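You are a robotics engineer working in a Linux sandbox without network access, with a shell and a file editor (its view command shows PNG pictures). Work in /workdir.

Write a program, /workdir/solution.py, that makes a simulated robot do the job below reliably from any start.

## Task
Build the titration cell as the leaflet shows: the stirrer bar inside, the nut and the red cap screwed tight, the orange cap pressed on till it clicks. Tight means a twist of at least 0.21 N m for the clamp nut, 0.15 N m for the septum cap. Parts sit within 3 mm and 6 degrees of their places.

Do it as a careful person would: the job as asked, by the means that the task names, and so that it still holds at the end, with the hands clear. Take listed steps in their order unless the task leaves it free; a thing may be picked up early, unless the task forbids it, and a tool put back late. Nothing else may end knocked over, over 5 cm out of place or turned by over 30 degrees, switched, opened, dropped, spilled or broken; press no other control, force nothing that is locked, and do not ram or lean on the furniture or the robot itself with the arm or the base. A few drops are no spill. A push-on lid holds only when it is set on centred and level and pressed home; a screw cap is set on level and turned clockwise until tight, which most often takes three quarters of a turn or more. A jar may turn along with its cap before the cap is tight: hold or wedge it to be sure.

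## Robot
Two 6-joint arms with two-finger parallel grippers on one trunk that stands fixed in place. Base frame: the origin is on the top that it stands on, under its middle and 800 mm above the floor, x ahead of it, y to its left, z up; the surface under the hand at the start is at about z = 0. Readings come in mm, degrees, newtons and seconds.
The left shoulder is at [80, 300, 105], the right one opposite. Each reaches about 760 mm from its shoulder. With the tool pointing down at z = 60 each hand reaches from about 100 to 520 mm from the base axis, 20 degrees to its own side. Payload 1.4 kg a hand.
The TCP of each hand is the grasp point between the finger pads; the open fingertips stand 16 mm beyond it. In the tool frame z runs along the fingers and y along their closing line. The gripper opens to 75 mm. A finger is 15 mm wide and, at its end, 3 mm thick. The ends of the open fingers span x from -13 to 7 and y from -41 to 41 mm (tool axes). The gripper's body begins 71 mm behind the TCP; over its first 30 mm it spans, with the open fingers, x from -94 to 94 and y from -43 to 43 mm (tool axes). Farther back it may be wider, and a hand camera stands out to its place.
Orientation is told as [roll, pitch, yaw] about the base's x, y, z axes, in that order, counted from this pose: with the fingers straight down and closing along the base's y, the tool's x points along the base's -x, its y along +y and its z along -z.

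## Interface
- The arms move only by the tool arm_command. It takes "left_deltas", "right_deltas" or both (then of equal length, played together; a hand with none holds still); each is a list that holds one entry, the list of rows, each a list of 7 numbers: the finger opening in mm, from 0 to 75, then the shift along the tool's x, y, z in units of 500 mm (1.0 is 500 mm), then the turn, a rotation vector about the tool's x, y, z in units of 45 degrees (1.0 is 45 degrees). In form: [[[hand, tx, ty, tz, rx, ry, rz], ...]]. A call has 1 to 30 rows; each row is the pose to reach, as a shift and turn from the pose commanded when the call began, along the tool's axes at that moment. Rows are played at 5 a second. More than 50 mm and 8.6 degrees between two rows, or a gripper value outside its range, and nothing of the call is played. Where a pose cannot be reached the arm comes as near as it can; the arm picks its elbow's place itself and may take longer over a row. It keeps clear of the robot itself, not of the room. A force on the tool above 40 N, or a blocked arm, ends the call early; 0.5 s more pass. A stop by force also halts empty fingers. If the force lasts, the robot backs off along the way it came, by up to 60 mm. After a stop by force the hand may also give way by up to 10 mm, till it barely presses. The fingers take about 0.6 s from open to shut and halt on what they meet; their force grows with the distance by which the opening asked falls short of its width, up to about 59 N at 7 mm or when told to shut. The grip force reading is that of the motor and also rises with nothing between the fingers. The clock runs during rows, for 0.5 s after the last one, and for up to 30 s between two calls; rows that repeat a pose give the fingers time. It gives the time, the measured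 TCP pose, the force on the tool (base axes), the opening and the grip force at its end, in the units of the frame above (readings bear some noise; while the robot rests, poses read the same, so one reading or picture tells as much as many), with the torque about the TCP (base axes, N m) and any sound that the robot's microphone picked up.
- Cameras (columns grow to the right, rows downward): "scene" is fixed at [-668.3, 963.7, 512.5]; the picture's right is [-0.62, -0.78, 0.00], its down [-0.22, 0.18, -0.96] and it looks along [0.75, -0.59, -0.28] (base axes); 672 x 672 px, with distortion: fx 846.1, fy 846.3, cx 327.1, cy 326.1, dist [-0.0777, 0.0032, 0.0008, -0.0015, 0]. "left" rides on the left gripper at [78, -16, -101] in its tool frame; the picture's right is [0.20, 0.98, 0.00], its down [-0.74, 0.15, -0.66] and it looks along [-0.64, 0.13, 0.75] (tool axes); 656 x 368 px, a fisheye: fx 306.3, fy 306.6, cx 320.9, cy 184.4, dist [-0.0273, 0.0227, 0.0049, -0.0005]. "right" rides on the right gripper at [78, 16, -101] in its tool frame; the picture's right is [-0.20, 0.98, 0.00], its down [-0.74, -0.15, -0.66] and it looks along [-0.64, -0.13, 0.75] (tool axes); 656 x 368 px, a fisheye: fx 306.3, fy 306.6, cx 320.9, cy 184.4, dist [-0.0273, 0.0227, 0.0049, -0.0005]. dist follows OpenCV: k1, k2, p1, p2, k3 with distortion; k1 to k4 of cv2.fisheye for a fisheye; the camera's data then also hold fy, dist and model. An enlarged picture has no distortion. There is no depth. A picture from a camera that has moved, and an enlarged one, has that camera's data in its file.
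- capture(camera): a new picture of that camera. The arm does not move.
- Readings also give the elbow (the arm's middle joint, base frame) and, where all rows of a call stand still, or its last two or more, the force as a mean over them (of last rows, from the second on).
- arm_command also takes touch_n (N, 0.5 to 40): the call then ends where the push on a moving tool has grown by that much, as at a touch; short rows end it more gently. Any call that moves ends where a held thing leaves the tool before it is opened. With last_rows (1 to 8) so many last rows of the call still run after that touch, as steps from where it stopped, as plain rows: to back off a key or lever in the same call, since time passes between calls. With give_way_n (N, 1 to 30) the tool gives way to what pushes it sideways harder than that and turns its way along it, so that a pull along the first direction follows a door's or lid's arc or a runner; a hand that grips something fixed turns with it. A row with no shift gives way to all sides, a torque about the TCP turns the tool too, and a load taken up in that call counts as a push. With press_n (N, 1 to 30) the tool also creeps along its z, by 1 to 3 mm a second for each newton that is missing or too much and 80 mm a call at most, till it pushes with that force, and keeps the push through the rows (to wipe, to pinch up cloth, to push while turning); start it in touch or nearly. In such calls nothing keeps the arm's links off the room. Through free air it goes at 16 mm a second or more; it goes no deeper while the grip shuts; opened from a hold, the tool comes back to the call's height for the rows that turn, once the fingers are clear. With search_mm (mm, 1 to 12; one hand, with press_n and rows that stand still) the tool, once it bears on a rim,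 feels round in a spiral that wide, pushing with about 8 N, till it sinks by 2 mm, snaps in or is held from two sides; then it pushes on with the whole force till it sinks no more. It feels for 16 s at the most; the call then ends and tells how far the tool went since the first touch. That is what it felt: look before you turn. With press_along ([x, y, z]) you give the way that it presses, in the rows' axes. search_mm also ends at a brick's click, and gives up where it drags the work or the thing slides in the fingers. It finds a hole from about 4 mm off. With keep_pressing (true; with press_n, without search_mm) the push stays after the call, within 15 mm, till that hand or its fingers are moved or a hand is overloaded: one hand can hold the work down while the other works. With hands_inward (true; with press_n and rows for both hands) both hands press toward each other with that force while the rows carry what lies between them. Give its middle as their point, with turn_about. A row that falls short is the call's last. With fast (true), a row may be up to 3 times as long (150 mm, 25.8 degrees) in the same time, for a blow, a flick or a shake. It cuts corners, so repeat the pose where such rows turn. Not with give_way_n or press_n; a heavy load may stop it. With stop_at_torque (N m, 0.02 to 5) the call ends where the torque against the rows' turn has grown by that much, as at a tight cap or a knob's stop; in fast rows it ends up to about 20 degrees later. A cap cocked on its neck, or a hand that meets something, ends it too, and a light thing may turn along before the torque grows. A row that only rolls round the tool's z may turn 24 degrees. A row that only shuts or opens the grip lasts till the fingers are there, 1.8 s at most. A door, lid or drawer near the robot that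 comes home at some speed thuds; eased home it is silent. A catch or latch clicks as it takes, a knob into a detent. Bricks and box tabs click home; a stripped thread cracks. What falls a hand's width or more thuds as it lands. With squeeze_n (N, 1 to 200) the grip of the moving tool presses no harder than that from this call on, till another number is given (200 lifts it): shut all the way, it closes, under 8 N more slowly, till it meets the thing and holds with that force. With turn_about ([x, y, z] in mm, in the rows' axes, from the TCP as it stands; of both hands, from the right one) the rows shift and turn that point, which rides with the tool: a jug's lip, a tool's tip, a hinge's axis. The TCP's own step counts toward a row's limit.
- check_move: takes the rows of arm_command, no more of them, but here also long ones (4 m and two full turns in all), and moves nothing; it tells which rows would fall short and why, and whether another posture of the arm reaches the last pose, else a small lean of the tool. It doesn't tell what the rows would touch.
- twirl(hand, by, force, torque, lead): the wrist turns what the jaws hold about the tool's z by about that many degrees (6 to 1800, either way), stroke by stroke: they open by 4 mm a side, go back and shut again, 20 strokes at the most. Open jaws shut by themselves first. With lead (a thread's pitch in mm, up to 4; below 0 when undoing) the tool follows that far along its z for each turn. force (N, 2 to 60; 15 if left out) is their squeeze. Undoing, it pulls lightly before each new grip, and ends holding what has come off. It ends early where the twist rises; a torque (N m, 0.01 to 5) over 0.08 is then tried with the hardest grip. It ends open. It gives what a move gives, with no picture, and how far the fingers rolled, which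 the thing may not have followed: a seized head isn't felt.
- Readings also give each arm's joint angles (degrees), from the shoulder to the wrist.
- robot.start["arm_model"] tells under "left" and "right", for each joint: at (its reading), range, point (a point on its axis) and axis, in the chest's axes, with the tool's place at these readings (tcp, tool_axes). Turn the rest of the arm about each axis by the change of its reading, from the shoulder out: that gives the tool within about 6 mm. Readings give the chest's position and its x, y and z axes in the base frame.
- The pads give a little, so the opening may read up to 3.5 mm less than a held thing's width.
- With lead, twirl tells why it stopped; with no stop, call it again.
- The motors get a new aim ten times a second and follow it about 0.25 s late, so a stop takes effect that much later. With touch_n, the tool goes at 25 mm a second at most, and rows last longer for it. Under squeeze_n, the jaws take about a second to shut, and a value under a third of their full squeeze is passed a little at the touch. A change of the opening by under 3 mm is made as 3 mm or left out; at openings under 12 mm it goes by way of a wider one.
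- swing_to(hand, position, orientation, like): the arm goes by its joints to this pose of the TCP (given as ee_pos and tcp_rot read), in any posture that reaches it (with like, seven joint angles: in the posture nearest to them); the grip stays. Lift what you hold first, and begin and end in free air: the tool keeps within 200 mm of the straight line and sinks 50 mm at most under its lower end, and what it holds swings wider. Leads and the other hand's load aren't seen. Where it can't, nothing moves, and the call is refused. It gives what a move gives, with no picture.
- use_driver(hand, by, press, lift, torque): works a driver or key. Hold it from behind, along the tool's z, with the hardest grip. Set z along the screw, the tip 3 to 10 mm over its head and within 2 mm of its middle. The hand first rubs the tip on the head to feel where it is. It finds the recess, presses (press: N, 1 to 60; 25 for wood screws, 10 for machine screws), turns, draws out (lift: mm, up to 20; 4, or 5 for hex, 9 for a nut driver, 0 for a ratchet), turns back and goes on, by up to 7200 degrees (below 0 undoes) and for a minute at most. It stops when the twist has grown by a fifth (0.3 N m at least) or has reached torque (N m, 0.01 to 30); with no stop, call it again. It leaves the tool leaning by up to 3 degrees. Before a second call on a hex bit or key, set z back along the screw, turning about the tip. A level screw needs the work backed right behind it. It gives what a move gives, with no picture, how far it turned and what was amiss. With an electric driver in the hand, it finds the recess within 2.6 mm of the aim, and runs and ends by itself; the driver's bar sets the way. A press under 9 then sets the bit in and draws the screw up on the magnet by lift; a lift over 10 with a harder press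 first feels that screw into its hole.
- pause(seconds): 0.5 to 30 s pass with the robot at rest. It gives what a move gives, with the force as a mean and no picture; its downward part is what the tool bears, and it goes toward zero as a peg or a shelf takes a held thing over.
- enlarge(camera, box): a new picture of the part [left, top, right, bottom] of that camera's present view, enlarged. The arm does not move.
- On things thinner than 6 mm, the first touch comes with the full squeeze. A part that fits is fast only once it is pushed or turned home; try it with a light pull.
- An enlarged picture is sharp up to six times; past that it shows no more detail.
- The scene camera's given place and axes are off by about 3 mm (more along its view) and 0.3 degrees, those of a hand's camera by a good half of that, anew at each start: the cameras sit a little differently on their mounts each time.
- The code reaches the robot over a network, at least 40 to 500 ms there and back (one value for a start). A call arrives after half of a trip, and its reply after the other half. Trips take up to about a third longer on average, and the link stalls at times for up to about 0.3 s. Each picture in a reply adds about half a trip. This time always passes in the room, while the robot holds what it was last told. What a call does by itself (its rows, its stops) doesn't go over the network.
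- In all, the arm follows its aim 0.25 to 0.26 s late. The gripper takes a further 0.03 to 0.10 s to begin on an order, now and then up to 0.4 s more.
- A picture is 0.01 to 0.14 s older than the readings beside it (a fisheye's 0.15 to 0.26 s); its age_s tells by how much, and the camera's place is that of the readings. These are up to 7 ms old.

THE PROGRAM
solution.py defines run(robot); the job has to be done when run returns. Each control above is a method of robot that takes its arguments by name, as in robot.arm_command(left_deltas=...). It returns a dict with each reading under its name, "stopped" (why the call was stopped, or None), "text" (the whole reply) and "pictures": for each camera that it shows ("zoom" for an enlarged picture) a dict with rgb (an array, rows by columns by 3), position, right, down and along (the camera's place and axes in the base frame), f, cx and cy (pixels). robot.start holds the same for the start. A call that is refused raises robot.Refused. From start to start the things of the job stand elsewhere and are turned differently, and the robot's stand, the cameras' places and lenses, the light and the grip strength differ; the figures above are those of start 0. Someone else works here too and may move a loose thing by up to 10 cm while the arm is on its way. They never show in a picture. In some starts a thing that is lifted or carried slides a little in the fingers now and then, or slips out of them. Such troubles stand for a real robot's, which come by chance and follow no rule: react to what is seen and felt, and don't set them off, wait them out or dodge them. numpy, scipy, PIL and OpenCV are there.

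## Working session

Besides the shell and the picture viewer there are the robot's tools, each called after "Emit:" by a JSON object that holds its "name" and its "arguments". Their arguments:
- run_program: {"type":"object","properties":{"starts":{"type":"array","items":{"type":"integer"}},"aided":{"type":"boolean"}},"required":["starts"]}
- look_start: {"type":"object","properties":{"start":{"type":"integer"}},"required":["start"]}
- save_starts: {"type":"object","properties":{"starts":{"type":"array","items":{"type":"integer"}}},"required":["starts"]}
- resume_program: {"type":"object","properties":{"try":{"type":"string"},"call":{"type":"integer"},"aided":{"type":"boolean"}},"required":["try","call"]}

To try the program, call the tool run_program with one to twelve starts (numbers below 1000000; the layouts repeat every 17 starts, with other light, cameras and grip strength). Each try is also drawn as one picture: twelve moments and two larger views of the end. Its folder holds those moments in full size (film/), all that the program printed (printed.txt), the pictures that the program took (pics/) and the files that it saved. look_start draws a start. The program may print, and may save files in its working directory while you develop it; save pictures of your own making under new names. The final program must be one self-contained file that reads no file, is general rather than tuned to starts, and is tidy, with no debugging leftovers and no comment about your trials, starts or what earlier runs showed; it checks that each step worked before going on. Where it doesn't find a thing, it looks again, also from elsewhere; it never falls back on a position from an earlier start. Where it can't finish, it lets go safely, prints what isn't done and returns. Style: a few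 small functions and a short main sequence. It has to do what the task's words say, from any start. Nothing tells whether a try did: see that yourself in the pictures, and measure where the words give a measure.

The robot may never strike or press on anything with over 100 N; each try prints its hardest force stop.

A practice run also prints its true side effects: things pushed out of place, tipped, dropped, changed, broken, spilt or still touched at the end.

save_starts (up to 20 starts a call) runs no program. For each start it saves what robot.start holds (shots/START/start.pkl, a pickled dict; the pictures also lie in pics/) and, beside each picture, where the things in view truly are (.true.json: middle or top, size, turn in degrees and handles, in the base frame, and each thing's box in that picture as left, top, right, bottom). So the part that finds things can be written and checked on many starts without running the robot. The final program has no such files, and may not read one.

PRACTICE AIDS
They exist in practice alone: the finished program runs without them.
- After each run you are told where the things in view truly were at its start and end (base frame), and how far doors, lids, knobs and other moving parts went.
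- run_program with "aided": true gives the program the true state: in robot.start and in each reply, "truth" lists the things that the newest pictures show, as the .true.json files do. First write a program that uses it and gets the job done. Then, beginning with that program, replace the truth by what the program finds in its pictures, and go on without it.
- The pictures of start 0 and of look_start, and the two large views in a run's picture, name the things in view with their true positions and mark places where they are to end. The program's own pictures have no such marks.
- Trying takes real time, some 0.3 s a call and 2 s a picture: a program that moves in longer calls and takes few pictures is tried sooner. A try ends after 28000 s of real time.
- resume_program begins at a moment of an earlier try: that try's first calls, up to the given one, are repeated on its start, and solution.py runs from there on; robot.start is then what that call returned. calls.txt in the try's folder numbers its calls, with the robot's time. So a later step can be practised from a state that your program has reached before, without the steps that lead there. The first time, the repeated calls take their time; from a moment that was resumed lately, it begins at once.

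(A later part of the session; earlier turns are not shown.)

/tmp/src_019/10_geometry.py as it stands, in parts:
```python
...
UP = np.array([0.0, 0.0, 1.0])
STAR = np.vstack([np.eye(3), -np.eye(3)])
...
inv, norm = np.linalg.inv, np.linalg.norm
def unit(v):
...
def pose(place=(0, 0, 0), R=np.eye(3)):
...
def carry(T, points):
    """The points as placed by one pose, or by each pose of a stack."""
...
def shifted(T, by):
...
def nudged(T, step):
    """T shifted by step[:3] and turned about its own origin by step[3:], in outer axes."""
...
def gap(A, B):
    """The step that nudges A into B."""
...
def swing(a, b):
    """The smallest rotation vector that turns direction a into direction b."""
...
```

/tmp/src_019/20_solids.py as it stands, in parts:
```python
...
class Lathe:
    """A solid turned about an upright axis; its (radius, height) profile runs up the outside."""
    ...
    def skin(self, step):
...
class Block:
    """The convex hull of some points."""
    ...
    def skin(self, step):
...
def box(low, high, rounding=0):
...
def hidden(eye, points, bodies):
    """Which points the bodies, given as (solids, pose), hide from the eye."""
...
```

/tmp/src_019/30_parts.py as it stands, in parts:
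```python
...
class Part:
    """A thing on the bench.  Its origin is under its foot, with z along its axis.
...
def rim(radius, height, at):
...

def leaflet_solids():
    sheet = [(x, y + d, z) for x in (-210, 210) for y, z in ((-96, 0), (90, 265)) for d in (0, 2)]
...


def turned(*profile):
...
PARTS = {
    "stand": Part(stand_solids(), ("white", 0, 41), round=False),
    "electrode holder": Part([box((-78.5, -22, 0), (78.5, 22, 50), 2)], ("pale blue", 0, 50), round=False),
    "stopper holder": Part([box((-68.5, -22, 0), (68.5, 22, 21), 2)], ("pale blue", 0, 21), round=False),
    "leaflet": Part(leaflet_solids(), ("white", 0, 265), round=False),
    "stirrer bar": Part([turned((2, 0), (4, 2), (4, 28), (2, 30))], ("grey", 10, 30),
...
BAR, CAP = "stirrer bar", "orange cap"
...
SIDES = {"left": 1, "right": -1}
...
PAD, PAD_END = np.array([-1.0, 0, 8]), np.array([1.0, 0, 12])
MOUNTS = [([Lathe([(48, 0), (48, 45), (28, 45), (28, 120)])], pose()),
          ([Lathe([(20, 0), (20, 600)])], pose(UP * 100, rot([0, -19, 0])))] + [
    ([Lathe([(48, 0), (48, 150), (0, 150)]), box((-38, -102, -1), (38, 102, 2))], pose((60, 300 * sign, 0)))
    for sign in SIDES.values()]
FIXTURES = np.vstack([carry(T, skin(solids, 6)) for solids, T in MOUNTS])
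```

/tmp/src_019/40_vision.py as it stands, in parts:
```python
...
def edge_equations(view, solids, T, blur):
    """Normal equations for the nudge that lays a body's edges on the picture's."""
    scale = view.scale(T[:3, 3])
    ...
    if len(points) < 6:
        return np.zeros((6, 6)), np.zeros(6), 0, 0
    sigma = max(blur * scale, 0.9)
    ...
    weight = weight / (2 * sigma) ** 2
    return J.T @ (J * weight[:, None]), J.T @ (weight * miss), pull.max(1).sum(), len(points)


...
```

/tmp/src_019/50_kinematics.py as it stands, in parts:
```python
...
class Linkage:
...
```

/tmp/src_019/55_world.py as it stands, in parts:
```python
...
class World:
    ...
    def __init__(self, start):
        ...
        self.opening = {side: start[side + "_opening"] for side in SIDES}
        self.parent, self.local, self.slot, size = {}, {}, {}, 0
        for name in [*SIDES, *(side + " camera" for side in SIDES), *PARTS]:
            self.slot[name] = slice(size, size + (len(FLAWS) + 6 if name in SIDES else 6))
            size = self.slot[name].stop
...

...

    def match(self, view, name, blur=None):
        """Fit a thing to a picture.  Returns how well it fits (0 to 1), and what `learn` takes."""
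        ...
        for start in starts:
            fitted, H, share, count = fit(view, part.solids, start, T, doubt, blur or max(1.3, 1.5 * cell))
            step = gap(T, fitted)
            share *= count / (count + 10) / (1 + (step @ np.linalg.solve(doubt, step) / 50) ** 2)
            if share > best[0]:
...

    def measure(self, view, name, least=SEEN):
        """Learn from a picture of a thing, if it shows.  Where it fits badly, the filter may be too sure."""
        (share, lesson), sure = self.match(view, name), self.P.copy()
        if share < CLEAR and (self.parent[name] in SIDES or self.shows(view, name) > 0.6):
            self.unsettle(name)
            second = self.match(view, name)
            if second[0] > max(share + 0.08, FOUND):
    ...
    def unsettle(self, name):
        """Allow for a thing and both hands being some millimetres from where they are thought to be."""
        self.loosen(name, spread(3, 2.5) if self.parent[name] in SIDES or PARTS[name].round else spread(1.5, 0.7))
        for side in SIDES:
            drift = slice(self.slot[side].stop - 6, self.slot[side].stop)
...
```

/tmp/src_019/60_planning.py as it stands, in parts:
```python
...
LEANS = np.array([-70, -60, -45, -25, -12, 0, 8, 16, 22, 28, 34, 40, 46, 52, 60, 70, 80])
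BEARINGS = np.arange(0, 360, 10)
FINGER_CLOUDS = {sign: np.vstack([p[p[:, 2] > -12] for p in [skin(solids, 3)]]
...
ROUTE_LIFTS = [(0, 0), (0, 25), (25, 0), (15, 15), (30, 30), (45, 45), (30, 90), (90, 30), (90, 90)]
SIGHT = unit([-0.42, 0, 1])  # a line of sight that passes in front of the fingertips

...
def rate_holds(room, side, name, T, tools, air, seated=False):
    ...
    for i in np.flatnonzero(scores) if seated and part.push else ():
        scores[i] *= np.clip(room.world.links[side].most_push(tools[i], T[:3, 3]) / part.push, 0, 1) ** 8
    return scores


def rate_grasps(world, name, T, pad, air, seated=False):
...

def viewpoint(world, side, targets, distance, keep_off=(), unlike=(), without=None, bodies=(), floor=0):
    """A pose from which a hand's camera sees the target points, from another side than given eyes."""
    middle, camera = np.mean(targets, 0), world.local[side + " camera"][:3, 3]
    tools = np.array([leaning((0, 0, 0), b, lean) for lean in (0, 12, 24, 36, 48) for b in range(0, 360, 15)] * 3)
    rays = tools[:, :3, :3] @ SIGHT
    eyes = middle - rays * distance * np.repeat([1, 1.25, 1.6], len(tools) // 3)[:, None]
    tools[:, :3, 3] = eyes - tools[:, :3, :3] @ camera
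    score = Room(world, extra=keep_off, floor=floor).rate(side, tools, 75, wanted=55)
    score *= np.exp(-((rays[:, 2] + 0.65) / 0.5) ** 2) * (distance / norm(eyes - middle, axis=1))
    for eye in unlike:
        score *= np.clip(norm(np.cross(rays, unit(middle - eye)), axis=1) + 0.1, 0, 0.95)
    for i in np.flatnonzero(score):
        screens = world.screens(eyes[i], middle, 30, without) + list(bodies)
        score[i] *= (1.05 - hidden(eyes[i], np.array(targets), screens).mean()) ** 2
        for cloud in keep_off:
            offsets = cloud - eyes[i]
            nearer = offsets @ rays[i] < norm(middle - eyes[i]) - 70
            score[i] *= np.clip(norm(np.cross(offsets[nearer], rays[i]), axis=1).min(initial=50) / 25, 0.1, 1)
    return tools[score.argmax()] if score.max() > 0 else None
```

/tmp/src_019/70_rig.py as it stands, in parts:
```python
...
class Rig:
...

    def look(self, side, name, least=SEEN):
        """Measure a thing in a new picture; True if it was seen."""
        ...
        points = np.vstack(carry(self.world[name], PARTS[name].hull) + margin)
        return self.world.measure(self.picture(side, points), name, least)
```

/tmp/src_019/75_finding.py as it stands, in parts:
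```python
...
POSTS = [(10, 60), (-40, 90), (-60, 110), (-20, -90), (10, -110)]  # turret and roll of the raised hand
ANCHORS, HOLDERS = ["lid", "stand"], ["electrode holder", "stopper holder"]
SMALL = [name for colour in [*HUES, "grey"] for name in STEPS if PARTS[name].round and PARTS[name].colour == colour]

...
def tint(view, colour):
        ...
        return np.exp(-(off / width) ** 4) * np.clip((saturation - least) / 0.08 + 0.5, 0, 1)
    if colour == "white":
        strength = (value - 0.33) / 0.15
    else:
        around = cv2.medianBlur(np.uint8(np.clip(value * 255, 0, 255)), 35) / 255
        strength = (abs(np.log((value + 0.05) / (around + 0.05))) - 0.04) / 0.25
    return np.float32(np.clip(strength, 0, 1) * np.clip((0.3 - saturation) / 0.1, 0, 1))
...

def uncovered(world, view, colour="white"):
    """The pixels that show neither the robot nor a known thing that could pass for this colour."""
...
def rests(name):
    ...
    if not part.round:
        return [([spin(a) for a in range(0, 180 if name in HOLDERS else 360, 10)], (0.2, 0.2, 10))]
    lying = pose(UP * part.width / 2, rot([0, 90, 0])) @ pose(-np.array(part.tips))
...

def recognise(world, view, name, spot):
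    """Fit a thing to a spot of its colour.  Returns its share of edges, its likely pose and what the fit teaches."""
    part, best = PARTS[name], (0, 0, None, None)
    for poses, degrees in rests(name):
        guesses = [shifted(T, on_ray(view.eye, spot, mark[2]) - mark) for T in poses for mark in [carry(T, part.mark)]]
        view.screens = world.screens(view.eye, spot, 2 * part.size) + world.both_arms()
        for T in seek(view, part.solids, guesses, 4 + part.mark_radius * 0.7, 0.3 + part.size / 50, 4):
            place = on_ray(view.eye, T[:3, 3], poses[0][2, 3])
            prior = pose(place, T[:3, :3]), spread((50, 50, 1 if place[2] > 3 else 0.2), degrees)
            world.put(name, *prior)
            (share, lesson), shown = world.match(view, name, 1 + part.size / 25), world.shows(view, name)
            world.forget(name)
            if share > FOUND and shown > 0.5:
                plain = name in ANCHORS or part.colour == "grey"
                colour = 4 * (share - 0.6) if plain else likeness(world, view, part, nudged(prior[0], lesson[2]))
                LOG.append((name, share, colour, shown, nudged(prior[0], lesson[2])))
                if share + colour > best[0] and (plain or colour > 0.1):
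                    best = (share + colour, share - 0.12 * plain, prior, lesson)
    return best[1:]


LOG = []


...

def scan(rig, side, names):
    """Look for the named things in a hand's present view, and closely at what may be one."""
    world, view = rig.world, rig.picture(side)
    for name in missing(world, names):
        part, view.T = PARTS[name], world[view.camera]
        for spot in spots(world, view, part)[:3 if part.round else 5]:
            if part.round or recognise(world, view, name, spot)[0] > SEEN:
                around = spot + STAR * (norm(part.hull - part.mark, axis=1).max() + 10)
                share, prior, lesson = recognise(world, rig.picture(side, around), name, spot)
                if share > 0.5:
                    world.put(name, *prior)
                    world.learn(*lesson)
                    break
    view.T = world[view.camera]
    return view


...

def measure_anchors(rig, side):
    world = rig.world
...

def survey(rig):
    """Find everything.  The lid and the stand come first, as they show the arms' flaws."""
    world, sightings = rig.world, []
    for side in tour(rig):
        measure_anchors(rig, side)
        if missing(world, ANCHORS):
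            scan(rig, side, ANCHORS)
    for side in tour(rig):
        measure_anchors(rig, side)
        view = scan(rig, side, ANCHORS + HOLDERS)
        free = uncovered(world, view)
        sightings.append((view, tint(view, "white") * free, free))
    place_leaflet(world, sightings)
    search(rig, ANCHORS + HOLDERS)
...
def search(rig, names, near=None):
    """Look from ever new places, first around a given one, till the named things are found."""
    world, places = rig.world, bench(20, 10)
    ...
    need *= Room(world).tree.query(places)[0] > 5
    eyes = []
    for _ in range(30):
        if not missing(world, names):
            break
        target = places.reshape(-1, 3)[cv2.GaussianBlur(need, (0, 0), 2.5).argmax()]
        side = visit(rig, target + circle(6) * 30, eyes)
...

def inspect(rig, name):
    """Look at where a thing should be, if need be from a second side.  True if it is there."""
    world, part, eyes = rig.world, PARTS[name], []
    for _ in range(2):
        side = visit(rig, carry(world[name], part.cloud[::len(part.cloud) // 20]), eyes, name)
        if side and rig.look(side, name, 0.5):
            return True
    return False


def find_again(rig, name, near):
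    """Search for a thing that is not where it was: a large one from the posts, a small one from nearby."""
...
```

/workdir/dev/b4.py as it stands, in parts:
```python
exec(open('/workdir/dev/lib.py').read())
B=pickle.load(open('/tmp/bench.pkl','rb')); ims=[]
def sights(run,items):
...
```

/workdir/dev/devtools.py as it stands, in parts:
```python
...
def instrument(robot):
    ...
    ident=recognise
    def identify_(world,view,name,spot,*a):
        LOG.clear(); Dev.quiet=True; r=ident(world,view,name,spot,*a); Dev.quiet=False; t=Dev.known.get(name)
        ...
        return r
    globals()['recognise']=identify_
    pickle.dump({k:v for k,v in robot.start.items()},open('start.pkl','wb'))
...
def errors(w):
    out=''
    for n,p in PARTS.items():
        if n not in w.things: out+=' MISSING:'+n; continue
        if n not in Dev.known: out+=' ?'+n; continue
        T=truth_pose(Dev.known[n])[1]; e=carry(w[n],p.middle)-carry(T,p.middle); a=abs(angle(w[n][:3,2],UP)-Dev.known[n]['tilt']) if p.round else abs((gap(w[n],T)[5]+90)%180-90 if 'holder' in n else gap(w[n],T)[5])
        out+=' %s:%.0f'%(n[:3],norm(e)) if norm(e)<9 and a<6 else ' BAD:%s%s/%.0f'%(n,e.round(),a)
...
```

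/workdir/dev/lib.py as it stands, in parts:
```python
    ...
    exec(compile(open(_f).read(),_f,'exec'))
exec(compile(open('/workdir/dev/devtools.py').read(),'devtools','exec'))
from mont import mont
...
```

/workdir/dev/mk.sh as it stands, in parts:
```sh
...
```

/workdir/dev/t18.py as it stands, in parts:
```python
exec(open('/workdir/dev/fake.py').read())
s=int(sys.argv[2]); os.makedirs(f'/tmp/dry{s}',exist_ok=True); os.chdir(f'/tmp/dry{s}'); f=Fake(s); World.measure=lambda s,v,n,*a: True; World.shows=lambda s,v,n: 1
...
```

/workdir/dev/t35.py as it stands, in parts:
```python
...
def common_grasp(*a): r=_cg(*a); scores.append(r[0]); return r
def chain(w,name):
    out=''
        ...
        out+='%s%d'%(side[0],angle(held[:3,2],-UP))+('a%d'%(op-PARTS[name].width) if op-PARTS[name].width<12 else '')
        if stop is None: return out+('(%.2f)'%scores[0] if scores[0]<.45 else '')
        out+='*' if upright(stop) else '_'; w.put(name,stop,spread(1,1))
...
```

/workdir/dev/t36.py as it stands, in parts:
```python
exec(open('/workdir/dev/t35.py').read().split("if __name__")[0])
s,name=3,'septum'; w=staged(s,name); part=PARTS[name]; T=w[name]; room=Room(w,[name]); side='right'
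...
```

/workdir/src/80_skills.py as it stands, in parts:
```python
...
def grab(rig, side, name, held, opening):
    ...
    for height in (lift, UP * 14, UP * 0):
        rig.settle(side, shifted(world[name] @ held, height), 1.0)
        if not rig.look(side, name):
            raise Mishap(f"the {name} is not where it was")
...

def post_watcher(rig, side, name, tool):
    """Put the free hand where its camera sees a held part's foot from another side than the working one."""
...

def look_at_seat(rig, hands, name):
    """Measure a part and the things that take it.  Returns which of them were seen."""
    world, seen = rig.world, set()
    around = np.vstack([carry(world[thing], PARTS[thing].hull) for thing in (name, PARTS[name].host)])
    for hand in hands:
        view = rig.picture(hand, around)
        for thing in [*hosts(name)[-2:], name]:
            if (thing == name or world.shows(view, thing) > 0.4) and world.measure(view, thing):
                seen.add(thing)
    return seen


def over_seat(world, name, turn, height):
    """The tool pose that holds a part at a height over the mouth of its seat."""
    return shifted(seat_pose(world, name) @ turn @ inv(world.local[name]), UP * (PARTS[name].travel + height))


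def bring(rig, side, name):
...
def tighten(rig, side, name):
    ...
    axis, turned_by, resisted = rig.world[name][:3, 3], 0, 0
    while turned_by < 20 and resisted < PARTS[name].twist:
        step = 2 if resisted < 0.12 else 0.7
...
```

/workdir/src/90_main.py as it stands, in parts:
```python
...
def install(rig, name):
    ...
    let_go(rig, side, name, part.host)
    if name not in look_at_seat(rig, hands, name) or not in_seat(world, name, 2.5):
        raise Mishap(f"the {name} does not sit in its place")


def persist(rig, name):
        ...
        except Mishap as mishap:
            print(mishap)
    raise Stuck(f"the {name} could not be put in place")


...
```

```bash
cd /workdir && cat > /tmp/patch.py <<'E'
import re
def sub(f,a,b,n=1):
    p='/workdir/src/'+f; s=open(p).read(); assert s.count(a)>=1,(f,a[:60]); assert n==0 or s.count(a)==n,(f,a[:60],s.count(a)); open(p,'w').write(s.replace(a,b))
def fn(f,name,new,indent=''):
    """replace a whole def"""
    p='/workdir/src/'+f; s=open(p).read(); m=re.search(r'^%sdef %s\(.*?(?=^\n+(%s)?\S|\Z)'%(indent,name,indent),s,re.S|re.M); assert m,name
    rest=s[m.end():]
    open(p,'w').write(s[:m.start()]+(new.strip('\n')+'\n'+rest if new else rest.lstrip('\n')))
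E
cat > /tmp/p1.py <<'E'
exec(open('/tmp/patch.py').read())
# holders
sub('30_parts.py','def leaflet_solids():','''def holder_solids(length, height, holes):
    half = length / 2
    block = [(a * x, b * y, z) for x, y in ((half, 19), (half - 3, 22)) for a in (-1, 1) for b in (-1, 1) for z in (0, height)]
    return [rim(radius, height, (x, 0)) for x, radius in holes] + [Block(block)]


def leaflet_solids():''')
sub('30_parts.py','''Part([box((-78.5, -22, 0), (78.5, 22, 50), 2)], ("pale blue", 0, 50), round=False),''','''Part(holder_solids(157, 50, [(-55.5, 11.2), (0, 7.2), (55.5, 7.2)]),
                             ("pale blue", 0, 50), round=False),''')
sub('30_parts.py','''Part([box((-68.5, -22, 0), (68.5, 22, 21), 2)], ("pale blue", 0, 21), round=False),''','''Part(holder_solids(137, 21, [(-49.5, 5.2), (0, 5.2), (49.5, 7.2)]),
                           ("pale blue", 0, 21), round=False),''')
sub('30_parts.py','''FIXTURES = np.vstack([carry(T, skin(solids, 6)) for solids, T in MOUNTS])''','''SHOULDERS = [([turned((65, 60), (65, 155))], pose((60, 300 * sign, 0))) for sign in SIDES.values()]  # kept clear of
FIXTURES = np.vstack([carry(T, skin(solids, 6)) for solids, T in MOUNTS + SHOULDERS])''')
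# strict share
sub('40_vision.py','return np.zeros((6, 6)), np.zeros(6), 0, 0','return np.zeros((6, 6)), np.zeros(6), normals, np.zeros(len(points))')
sub('40_vision.py','pull.max(1).sum(), len(points)','normals, pull.max(1)')
sub('40_vision.py','''"""Normal equations for the nudge that lays a body's edges on the picture's."""''','''"""Normal equations for the nudge that lays a body's edges on the picture's, and which edges are found."""''')
fn('40_vision.py','fit','''
def fit(view, solids, T, expected, doubt, coarse, strict):
    """Refine a pose against a prior.  Returns it, its information and the share of edges found:
    of all edges or, if strict, of those that run in the direction in which the fewest are found."""
    prior = inv(doubt)
    for blur in np.geomspace(coarse, 0.15, 14):
        H, b, normals, found = edge_equations(view, solids, T, blur)
        T = nudged(T, np.linalg.solve(H + prior, b + prior @ gap(T, expected)))
    shares = np.linalg.eigvals(np.linalg.solve(normals.T @ normals + 3 * np.eye(2), normals.T * found @ normals))
    return T, H, shares.real.min() if strict else found.sum() / (len(found) + 10)
''')
sub('55_world.py','def match(self, view, name, blur=None):','def match(self, view, name, strict=False, blur=None):')
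sub('55_world.py','fitted, H, share, count = fit(view, part.solids, start, T, doubt, blur or max(1.3, 1.5 * cell))','fitted, H, share = fit(view, part.solids, start, T, doubt, blur or max(1.3, 1.5 * cell), strict)')
sub('55_world.py','share *= count / (count + 10) / (1 + (step @ np.linalg.solve(doubt, step) / 50) ** 2)','share /= 1 + (step @ np.linalg.solve(doubt, step) / 50) ** 2')
sub('55_world.py','def measure(self, view, name, least=SEEN):','def measure(self, view, name, least=SEEN, strict=False):')
sub('55_world.py','self.match(view, name), self.P.copy()','self.match(view, name, strict), self.P.copy()')
sub('55_world.py','second = self.match(view, name)','second = self.match(view, name, strict)')
sub('55_world.py','''        """Allow for a thing and both hands being some millimetres from where they are thought to be."""
        self.loosen(name, spread(3, 2.5) if self.parent[name] in SIDES or PARTS[name].round else spread(1.5, 0.7))
''','''        """Allow for both hands, and a thing that is not seated, being some millimetres off."""
        if self.parent[name] not in PARTS:
            self.loosen(name, spread(3, 2.5) if self.parent[name] or PARTS[name].round else spread(1.5, 0.7))
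''')
sub('55_world.py','''        self.parent, self.local, self.slot, size = {}, {}, {}, 0
''','''        self.parent, self.local, self.slot, size = {}, {}, {}, 0
        self.snags = []  # tool poses at which something went wrong
''')
sub('70_rig.py','def look(self, side, name, least=SEEN):','def look(self, side, name, least=SEEN, strict=False):')
sub('70_rig.py','name, least)','name, least, strict)')
# planning
sub('60_planning.py','''SIGHT = unit([-0.42, 0, 1])  # a line of sight that passes in front of the fingertips''','''SIGHTS = unit([(-0.42, 0, 1), (-0.6, 1.1, 1), (-0.6, -1.1, 1)])  # lines of sight that pass the fingers''')
sub('60_planning.py','''/ part.push, 0, 1) ** 8
''','''/ part.push, 0, 1) ** 8
    for snag in room.world.snags:
        scores *= np.clip(0.3 + (((tools - snag) / [1, 1, 1, 120]) ** 2).sum((1, 2)), 0, 1)
''')
fn('60_planning.py','viewpoint','''
def viewpoint(world, side, targets, distance, keep_off=(), unlike=(), without=None, bodies=(), floor=0):
    """A pose from which a hand's camera sees the target points, from another side than given eyes."""
    middle, camera = np.mean(targets, 0), world.local[side + " camera"][:3, 3]
    attitudes = [leaning((0, 0, 0), bearing, lean) for lean in range(0, 61, 12) for bearing in range(0, 360, 15)]
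    tools, sights, ranges = map(np.array, zip(*itertools.product(attitudes, SIGHTS, (0.8, 1, 1.25, 1.6))))
    rays = np.einsum("nij,nj->ni", tools[:, :3, :3], sights)
    eyes = middle - rays * distance * ranges[:, None]
    tools[:, :3, 3] = eyes - tools[:, :3, :3] @ camera
    score = Room(world, extra=keep_off, floor=floor).rate(side, tools, 75, wanted=55)
    score *= np.exp(-((rays[:, 2] + 0.65) / 0.5) ** 2 - abs(np.log(ranges)) - 0.5 * abs(sights[:, 1]))
    for eye in unlike:
        score *= np.clip(norm(np.cross(rays, unit(middle - eye)), axis=1) + 0.1, 0, 0.95)
    best, choice = 0, None
    for i in np.argsort(-score):
        if score[i] <= best:
            break
        screens = world.screens(eyes[i], middle, 30, without) + list(bodies)
        score[i] *= (1 - 0.95 * hidden(eyes[i], np.array(targets), screens).mean()) ** 2
        for cloud in keep_off:
            offsets = cloud - eyes[i]
            nearer = offsets @ rays[i] < norm(middle - eyes[i]) - 70
            score[i] *= np.clip(norm(np.cross(offsets[nearer], rays[i]), axis=1).min(initial=50) / 25, 0.1, 1)
        if score[i] > best:
            best, choice = score[i], tools[i]
    return choice
''')
# finding
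F='75_finding.py'
sub(F,'''ANCHORS, HOLDERS = ["lid", "stand"], ["electrode holder", "stopper holder"]
''','''HOLDERS = ["electrode holder", "stopper holder"]
LARGE = ["lid", "stand", *HOLDERS]
''')
sub(F,'''255)), 35) / 255''','''255)), 21) / 255''')
sub(F,'''- 0.04) / 0.25''','''- 0.04) / 0.7''')
fn(F,'uncovered','''
def uncovered(world, view, colour="grey"):
    """The pixels that show neither the robot nor a known thing that could pass for this colour."""
    unlike = {"grey": [], "white": [], "pale blue": [], "paper": ["leaflet"]}.get(colour, ["stand", *HOLDERS])
    bodies = [(PARTS[name].solids, world[name]) for name in world.things if name not in unlike]
    return 1 - cv2.dilate(silhouette(view, pieces(bodies + world.both_arms() + MOUNTS)), np.ones((5, 5)))
''')
sub(F,'''    if colour == "white":''','''    if colour in ("white", "paper"):''')
sub('30_parts.py','("white", 0, 265)','("paper", 0, 265)')
sub(F,'range(0, 180 if name in HOLDERS else 360, 10)','range(0, 360, 10)')
fn(F,'recognise','''
def recognise(world, view, name, spot):
    """Fit a thing to a spot of its colour.  If edges and colour speak for it, it becomes known."""
    part, best = PARTS[name], (0.5, None, None)
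    for poses, degrees in rests(name):
        guesses = [shifted(T, on_ray(view.eye, spot, mark[2]) - mark) for T in poses for mark in [carry(T, part.mark)]]
        view.screens = world.screens(view.eye, spot, 2 * part.size) + world.both_arms()
        for T in seek(view, part.solids, guesses, 4 + part.mark_radius * 0.7, 0.3 + part.size / 50, 4):
            place = on_ray(view.eye, T[:3, 3], poses[0][2, 3])
            prior = pose(place, T[:3, :3]), spread((50, 50, 1 if place[2] > 3 else 0.2), degrees)
            world.put(name, *prior)
            (share, lesson), shown = world.match(view, name, True, 1 + part.size / 25), world.shows(view, name)
            world.forget(name)
            if share > 0.42 and shown > (0.5 if part.round else 0.8):
                plain = name == "lid" or part.colour in ("white", "grey")
                colour = 0 if plain else likeness(world, view, part, nudged(prior[0], lesson[2]))
                evidence = share - 0.1 + min(colour, 0.3 * colour) * (1 if part.round else 0.3)
                LOG.append((name, share, colour, shown, nudged(prior[0], lesson[2]), evidence))
                best = max(best, (evidence, prior, lesson), key=lambda entry: entry[0])
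    if best[1]:
        world.put(name, *best[1])
        world.learn(*best[2])
''')
fn(F,'scan','''
def scan(rig, side, names):
    """Correct an arm's flaws by the large things that its camera sees, then look for the named things."""
    world, view = rig.world, rig.picture(side)
    for name in filter(world.knows, LARGE):
        if world.shows(view, name) > 0.6 and norm(world[name][:3, 3] - view.eye) < 600:
            world.measure(view, name, CLEAR, True)
    for name in missing(world, names):
        part, view.T = PARTS[name], world[view.camera]
        for spot in spots(world, view, part)[:3 if part.round else 5]:
            if not world.knows(name):
                around = spot + STAR * (norm(part.hull - part.mark, axis=1).max() + 10)
                recognise(world, rig.picture(side, around) if part.round else view, name, spot)
    view.T = world[view.camera]
    return view
''')
fn(F,'measure_anchors','')
fn(F,'survey','''
def survey(rig):
    """Find everything.  The large things come first, as they show the arms' flaws and hide the others."""
    world = rig.world
    for names, then in ((LARGE, []), (LARGE, LARGE), (SMALL, SMALL)):
        sightings = []
        for side in tour(rig):
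            view = scan(rig, side, names)
            free = uncovered(world, view, "paper")
            sightings.append((view, tint(view, "paper") * free, free))
        place_leaflet(world, sightings)
        search(rig, then)
''')
sub(F,'''    """Look from ever new places, first around a given one, till the named things are found."""''','''    """Look from ever new places, first around a given one, till each named thing is seen from two sides."""''')
sub(F,'''    eyes = []
    for _ in range(30):
        if not missing(world, names):
            break
''','''    eyes, doubtful = [], list(names)
    for _ in range(30):
        for name in filter(world.knows, list(doubtful)):
            if inspect(rig, name):
                doubtful.remove(name)
            else:
                world.forget(name)
        if not doubtful:
            break
''')
fn(F,'inspect','''
def inspect(rig, name):
    """Look at where a thing should be, if need be from a second side.  False if it is not there."""
    world, part = rig.world, PARTS[name]
    eyes = [world[side + " camera"][:3, 3] for side in SIDES]
    for _ in range(2):
        side = visit(rig, carry(world[name], part.cloud[::len(part.cloud) // 20]), eyes, name)
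        if side is None or rig.look(side, name, FOUND if part.round else CLEAR, True):
            return True
    return False
''')
# skills
S='80_skills.py'
sub(S,'''        rig.settle(side, shifted(world[name] @ held, height), 1.0)
''','''        if not rig.settle(side, shifted(world[name] @ held, height), 1.0):
            raise Mishap(f"the {side} hand does not get at the {name}")
''')
fn(S,'look_at_seat','''
def look_at_seat(rig, hands, name):
    """Measure a part and what is built so far.  Returns which of these things were seen."""
    world, seen = rig.world, set()
    built = ["stand"] + [thing for thing in world.things if world.parent[thing] in PARTS and thing != name]
    framed = {name, PARTS[name].host, *(thing for thing in built if PARTS[thing].round)}
    around = np.vstack([carry(world[thing], PARTS[thing].hull) for thing in framed])
    for hand in hands:
        view = rig.picture(hand, around)
        for thing in built:
            least = SEEN if thing == PARTS[name].host else CLEAR
            if world.shows(view, thing) > 0.4 and world.measure(view, thing, least):
                seen.add(thing)
        if world.measure(view, name):
            seen.add(name)
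    return seen
''')
fn(S,'hosts','')
sub(S,'''def post_watcher(''','''def note_seated(world, name):
    """Take in that a part sits in its seat."""
    T = world.local[name]
    misses = [*(PARTS[name].seat - T[:3, 3]), *swing(T[:3, 2], UP)[:2]]
    world.constrain(name, np.eye(6)[:5], misses, [0.3, 0.3, 0.5, 0.5, 0.5])


def post_watcher(''')
sub(S,'''    while turned_by < 20 and resisted < PARTS[name].twist:''','''    while turned_by < (20 if resisted < 0.09 else 45) and resisted < PARTS[name].twist:''')
M='90_main.py'
sub(M,'''    if name not in look_at_seat(rig, hands, name) or not in_seat(world, name, 2.5):
        raise Mishap(f"the {name} does not sit in its place")
''','''    if name == CAP and clicked(rig):
        note_seated(world, name)
    if name not in look_at_seat(rig, hands, name) or not in_seat(world, name, 2.5):
        raise Mishap(f"the {name} does not sit in its place")
    note_seated(world, name)
''')
sub(M,'''            print(mishap)
''','''            print(mishap)
            rig.world.snags += [rig.world[side] for side in SIDES]
''')
E
python3 /tmp/p1.py && sed -n '/^def search/,$p' src/75_finding.py && grep -n "ANCHORS\|SIGHT\b\|hosts(" src/*.py dev/devtools.py dev/main12.py
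```

```text
def search(rig, names, near=None):
    """Look from ever new places, first around a given one, till each named thing is seen from two sides."""
    world, places = rig.world, bench(20, 10)
    need = np.float32(norm(places[..., :2] - (60, 0), axis=2) < 620) * (places[..., 0] < 590)
    if near is not None:
        need *= 1 + 100 * np.exp(-(norm(places[..., :2] - near[:2], axis=2) / 110) ** 2)
    need *= Room(world).tree.query(places)[0] > 5
    eyes, doubtful = [], list(names)
    for _ in range(30):
        for name in filter(world.knows, list(doubtful)):
            if inspect(rig, name):
                doubtful.remove(name)
            else:
                world.forget(name)
        if not doubtful:
            break
        target = places.reshape(-1, 3)[cv2.GaussianBlur(need, (0, 0), 2.5).argmax()]
        side = visit(rig, target + circle(6) * 30, eyes)
        if side:
            view = scan(rig, side, names)
            near_enough = norm(places - view.eye, axis=2) < 480
            need *= 1 - 0.85 * from_above(view, uncovered(world, view), places) * near_enough
        need *= 1 - 0.6 * np.float32(norm(places - target, axis=2) < 60)


def inspect(rig, name):
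    """Look at where a thing should be, if need be from a second side.  False if it is not there."""
    world, part = rig.world, PARTS[name]
    eyes = [world[side + " camera"][:3, 3] for side in SIDES]
    for _ in range(2):
        side = visit(rig, carry(world[name], part.cloud[::len(part.cloud) // 20]), eyes, name)
        if side is None or rig.look(side, name, FOUND if part.round else CLEAR, True):
            return True
    return False


def find_again(rig, name, near):
    """Search for a thing that is not where it was: a large one from the posts, a small one from nearby."""
    world = rig.world
    world.forget(name)
    for side in () if PARTS[name].round else tour(rig):
        scan(rig, side, [name])
        if world.knows(name):
            break
    search(rig, [name], near)
```

```bash
cd /workdir && cat > /tmp/p2.py <<'E'
exec(open('/tmp/patch.py').read())
F='75_finding.py'
sub(F,'part, best = PARTS[name], (0.5, None, None)','part, best = PARTS[name], (0.62, None, None)')
sub(F,'''                colour = 0 if plain else likeness(world, view, part, nudged(prior[0], lesson[2]))
                evidence = share - 0.1 + min(colour, 0.3 * colour) * (1 if part.round else 0.3)
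                LOG.append((name, share, colour, shown, nudged(prior[0], lesson[2]), evidence))
                best = max(best, (evidence, prior, lesson), key=lambda entry: entry[0])
''','''                colour = 0.1 if plain else likeness(world, view, part, nudged(prior[0], lesson[2]))
                evidence = share + colour * (0.3 if part.round else 0.1) - (0 if upright(T) else 0.05)
                LOG.append((name, share, colour, shown, nudged(prior[0], lesson[2]), evidence))
                if colour >= 0.1 and evidence > best[0]:
                    best = (evidence, prior, lesson)
''')
p='/workdir/dev/devtools.py'; s=open(p).read()
a=s.index("    def identify_("); b=s.index("    globals()['recognise']")
s=s[:a]+'''    def identify_(world,view,name,spot):
        LOG.clear(); Dev.quiet=True; ident(world,view,name,spot); Dev.quiet=False; t=Dev.known.get(name); ok=world.knows(name)
        best=max(LOG,key=lambda x:x[5],default=None)
        if best or t and norm(spot[:2]-t['centre'][:2])<30: say('  i%d %s %s'%(view.id,name,'FOUND' if ok else 'no'),spot.round(),'%.2f %.2f %.2f up %.0f'%(*best[1:4],best[4][2,2]) if best else '-','true off %.0f'%norm((carry(best[4],PARTS[name].middle) if best else spot)[:2]-t['centre'][:2]) if t else '')
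        if ok: overlay(view,[(PARTS[name].solids,best[4])],im=view.im); cv2.imwrite('dbg/%03d.jpg'%view.id,view.im)
'''+s[b:]
s=s.replace("abs((gap(w[n],T)[5]+90)%180-90 if 'holder' in n else gap(w[n],T)[5])","abs(gap(w[n],T)[5])")
s=s.replace("    out=''\n    for n,p in PARTS.items():","    mid=lambda T,n: carry(T,PARTS[n].middle); c=np.median([mid(w[n],n)-mid(truth_pose(Dev.known[n])[1],n) for n in w.things if n in Dev.known],0); out='common %s'%c.round()\n    for n,p in PARTS.items():").replace("e=carry(w[n],p.middle)-carry(T,p.middle);","e=carry(w[n],p.middle)-carry(T,p.middle)-c;")
open(p,'w').write(s)
E
python3 /tmp/p2.py; cat > dev/b5.py <<'E'
"""replay recognition of large things in all survey fisheye pictures"""
exec(open('/workdir/dev/lib.py').read())
B=pickle.load(open('/tmp/bench.pkl','rb')); res={n:[[],[],0] for n in LARGE}
for run,items,truth in [b for b in B if '013_' not in b[0]][int(sys.argv[1])::2]:
    for i in [i for i,f in items if f][:20]:
        for name in LARGE:
            w,v=replay(run,i); w.local={k:x for k,x in w.local.items() if 'camera' in k}; T=truth_pose(truth[name])[1]
            w.put(name,T,spread(1,1)); vis=w.shows(v,name)>.85 and norm(T[:3,3]-v.eye)<560; w.forget(name); LOG.clear()
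            for spot in spots(w,v,PARTS[name])[:5]:
                if not w.knows(name): recognise(w,v,name,spot)
            if w.knows(name):
                g=gap(w[name],T); b=max(LOG,key=lambda x:x[5]); good=norm(g[:2])<45 and abs(g[5])<8
                res[name][not good].append('%.0f'%(100*b[1])+('' if good else '@%s:%d(%.0f,%.0f)'%(run[-3:],i,norm(g[:2]),g[5])))
            elif vis: res[name][2]+=1
for n,r in res.items(): print(n,'T',*sorted(r[0]),'F',*r[1],'missed',r[2])
E
time (python3 dev/b5.py 0 & python3 dev/b5.py 1; wait)
```

```text
lid T 65 65 66 66 66 68 68 70 70 70 71 71 71 72 72 72 75 75 F missed 4
stand T 69 71 71 71 72 72 72 72 74 77 81 F missed 5
electrode holder T 65 65 69 70 72 72 73 80 F 57@125:85(7,-180) missed 0
stopper holder T 57 59 59 60 64 67 68 68 68 70 71 73 74 74 77 77 F 60@125:22(6,180) 71@145:22(5,179) missed 3
lid T 63 63 64 65 65 66 66 68 68 F missed 10
stand T 68 68 69 70 70 71 72 72 73 73 74 79 81 F 68@123:5(89,1) 67@123:14(94,-0) 73@123:24(94,-0) 68@123:51(94,-0) missed 7
electrode holder T 66 69 70 70 71 71 76 80 F 56@131:15(11,-179) missed 1
stopper holder T 55 56 58 60 60 61 61 61 62 62 66 67 70 73 73 75 77 78 F 60@121:24(1,-179) 66@131:25(7,-179) 70@151:23(13,180) missed 2
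real	4m9.061s
user	7m19.568s
sys	0m3.622s
```

```bash
cd /workdir && python3 - <<'E'
exec(open('/tmp/patch.py').read())
sub('75_finding.py','colour * (0.3 if part.round else 0.1)','colour * (0.1 if name in HOLDERS else 0.3)')
p='/workdir/dev/t35.py'; s=open(p).read()
s=s.replace("        if stop is None: return out+('(%.2f)'%scores[0] if scores[0]<.45 else '')","        if stop is None: return out+('(%.2f)'%scores[0] if scores[0]<.45 else '')+watch(w,side,name,held)")
s=s.replace("def chain(","""def watch(w,side,name,held):
    class R:
        world=w; grip={}
        def travel(s,*a): return True
    for h in SIDES: w.read[h]=w.links[h].forward(w.links[h].raised(40,-70))[0]
    w.read[side]=shifted(w[name]@held,UP*40); w.put(name,inv(held),spread(1,1),side); w.opening[side]=PARTS[name].width
    turn=holding_turn(w,side,name,seat_pose(w,name),True)
    return '' if post_watcher(R(),side,name,over_seat(w,name,turn,4)) else '!W'
def chain(""")
open(p,'w').write(s)
E
time (python3 dev/t35.py 0 1 2 3 4 5 6 7 > /tmp/o1 & python3 dev/t35.py 8 9 10 11 12 13 14 15 16 > /tmp/o2; wait); cat /tmp/o1 /tmp/o2
```

```text
0 r7 r52 l33 r27 l21 r21 r33 l33 r33 l33
1 r7 l34 l15 r21 l21 r27 r33 r39 r27 l33
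2 l7 l21 l45 l15 l21 r45 l39 l39 l39 l33
3 r7 r22 l33 FAIL r33 r27 r33 r39 r33 r33
4 r7 l22 l15 r21 l21 r79a6_r59 r33 r59 r33 l33
5 r7 l34 l45 r15 r21 l27 r33 r33 r27 l33
6 r7 l22 r15 r21 l27 r21 r33 r15*l39 r27 r33
7 r7 l21 l33 r27 l21 l21 l45 l45 r39 l33
8 r7 r34 l45 r27 l27 l24(0.36) r33 l39 r33 r33
9 r7 l40 r27a6 r15 l39 r21 r33 r33 r27 r33
10 r7 r22 l21 r24 l33 r21 r33 r39 r33 r33
11 r7 l34(0.29) r21 r21 r21 l27 r33 r39 r33 l33
12 l33 l27 l21 r39 l21 r27 r33 r33 r33 l33
13 r7 r21 l39 r15 r21 r21 r33 l39(0.41) r27 r33
14 l39 l28 l21 l27 l27 r0*l21 l33 l59(0.42) l33 l33
15 r7 r21 r33 r27 l39 r27 r33 r39 r39 r45(0.13)
16 r7 l21 l45 l21 l21 r33 r33 l69 r33 l33
real	6m44.120s
user	12m13.309s
sys	0m1.797s
```

```bash
cd /workdir && cat > /tmp/q.py <<'E'
exec(open('/workdir/dev/t35.py').read().split("if __name__")[0])
w=staged(3,'septum'); name='septum'; T=levelled(PARTS[name],w[name])
for r in (52,57,61):
    FIXTURES=np.vstack([carry(T_,skin(s,6)) for s,T_ in MOUNTS+[([turned((r,60),(r,152))],pose((60,300*k,0))) for k in (1,-1)]])
    for air in (12,6):
        p=rate_grasps(w,name,T,PAD,air); idx=np.dstack(np.unravel_index(np.argsort(-p.ravel())[:6],p.shape))[0]
        print(r,air,[(list(SIDES)[s][0],int(LEANS[k]),int(BEARINGS[b]),round(float(p[s,k,b]),2)) for s,k,b in idx if p[s,k,b]>0])
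print(w.links['right'].range.tolist())
E
python3 /tmp/q.py
```

```text
52 12 []
52 6 [('l', 46, 280, 0.75), ('l', 52, 280, 0.71), ('r', 28, 280, 0.52), ('r', 28, 80, 0.48), ('r', 22, 280, 0.44), ('r', 22, 80, 0.43)]
57 12 []
57 6 [('r', 28, 80, 0.48), ('r', 22, 80, 0.43), ('r', 8, 270, 0.38), ('r', 8, 90, 0.32), ('r', -25, 260, 0.3), ('r', 16, 90, 0.29)]
61 12 []
61 6 []
[[-148.0, 173.0], [-88.0, 118.0], [2.0, 175.0], [-88.0, 88.0], [2.0, 178.0], [-118.0, 118.0]]
```

```bash
cd /workdir && python3 - <<'E'
exec(open('/tmp/patch.py').read())
sub('30_parts.py','''SHOULDERS = [([turned((65, 60), (65, 155))], pose((60, 300 * sign, 0))) for sign in SIDES.values()]  # kept clear of
FIXTURES = np.vstack([carry(T, skin(solids, 6)) for solids, T in MOUNTS + SHOULDERS])''','''FIXTURES = np.vstack([carry(T, skin(solids, 6)) for solids, T in MOUNTS])''')
sub('30_parts.py','Lathe([(48, 0), (48, 150), (0, 150)])','Lathe([(48, 0), (53, 60), (53, 152), (0, 152)])')
E
(python3 dev/t18.py /workdir/dev/main12.py 3 2>&1 | tail -5) & python3 dev/t35.py 15 8; wait; grep -E 'PRINT|plan' /tmp/dry3/log.txt | cut -c1-100 | paste - - ; cat dev/fake.py | cut -c1-260
```

```text
15 r7 r21 r33 r27 l39 r27 r33 r39 r39 r45(0.13)
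numpy/_core/fromnumeric.py:3860: RuntimeWarning: Mean of empty slice.
  return _methods._mean(a, axis=axis, dtype=dtype,
numpy/_core/_methods.py:144: RuntimeWarning: invalid value encountered in scalar divide
  ret = ret.dtype.type(ret / rcount)
8 r7 r34 l45 r27 l27 l24(0.36) r33 l39 r33 r33
plan right lean 8 stop None air 12	PRINT in place: stirrer bar c19 t0
plan right lean 22 stop None air 12	PRINT in place: lid c39 t0
plan left lean 34 stop None air 12	PRINT in place: clamp nut c69 t0
plan left lean 52 stop None air 6	PRINT in place: septum c87 t0
plan right lean 34 stop None air 12	PRINT in place: red cap c122 t0
plan right lean 28 stop None air 12	PRINT in place: yellow stopper c138 t0
plan right lean 34 stop None air 12	PRINT in place: blue electrode c156 t0
plan right lean 40 stop None air 12	PRINT in place: green electrode c174 t0
plan right lean 34 stop None air 12	PRINT in place: drying tube c192 t0
plan right lean 34 stop None air 12	PRINT in place: orange cap c211 t0
"""A kinematic stand-in for the robot: catches crashes before a real try."""
exec(open('/workdir/dev/lib.py').read())
from lay import layout
class Fake:
    Refused=RuntimeError
    def __init__(s,n):
        s.start=pickle.load(open(f'/workdir/shots/{n}/start.pkl','rb')); s.start['truth']=list(layout(n).values())
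        s.T={h:tool_pose(s.start,h) for h in SIDES}; s.g={h:75 for h in SIDES}; s.width=10
    def reply(s):
        r=dict(text='',stopped=None,truth=[],clock=0)
        for h in SIDES:
            r.update({h+'_ee_pos':s.T[h][:3,3],h+'_tcp_rot':Rotation.from_matrix(s.T[h][:3,:3]@FINGERS_DOWN).as_euler('xyz',degrees=True),h+'_opening':s.g[h],h+'_wrist_force':[0,0,0],h+'_torque':[0,0,0],h+'_finger_force':0})
        return r
    def arm_command(s,**kw):
        for h in SIDES:
            if h+'_deltas' in kw:
                rows=np.array(kw[h+'_deltas'][0]); assert len(rows)<=30; r=rows[-1]
                s.T[h]=s.T[h]@pose(r[1:4]*500,rot(r[4:]*45)); s.g[h]=r[0] if r[0] else s.width
        return s.reply()
    def enlarge(s,camera,box): return {**s.reply(),'pictures':{'zoom':s.start['pictures'][camera]}}
    def capture(s,camera): return {**s.reply(),'pictures':{camera:s.start['pictures'][camera]}}
```

```bash
cd /workdir && cat > dev/t37.py <<'E'
"""smoke test of the survey and recovery code on the stand-in"""
exec(open('/workdir/dev/fake.py').read())
os.makedirs('/tmp/dryS',exist_ok=True); os.chdir('/tmp/dryS'); f=Fake(1); tw=true_world(1); rig=Rig(instrument(f)); POSTS=POSTS[:1]
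for s in SIDES: rig.park(s)
for n in tw.things:
    if n not in ('septum',): rig.world.put(n,tw[n],spread(1,1))
cnt=[0]; _m=World.measure
def meas(s,*a): _m(s,*a); cnt[0]+=1; return cnt[0]!=30
World.measure=meas; _sc=scan
def scan(rig,side,names):
    v=_sc(rig,side,names)
    if cnt[0]>25:
        for n in missing(rig.world,names): rig.world.put(n,tw[n],spread(1,1))
    return v
survey(rig); print(rig.world.things,Dev.calls); take_stock(rig,'stirrer bar'); print(Dev.calls)
E
time python3 dev/t37.py 2>&1 | tail -5 && dev/mk.sh dev/main12.py
```

```text
['stand', 'electrode holder', 'stopper holder', 'leaflet', 'stirrer bar', 'lid', 'clamp nut', 'septum', 'red cap', 'yellow stopper', 'blue electrode', 'green electrode', 'drying tube', 'orange cap'] 194
209
real	2m52.046s
user	2m50.010s
sys	0m0.631s
```

```bash
cd /workdir && dev/mk.sh dev/main12.py && grep -c "SIGHTS" solution.py
cp /tmp/patch.py dev/patch.py; rm -rf /tmp/src_020; cp -r src /tmp/src_020
```

```text
2
```

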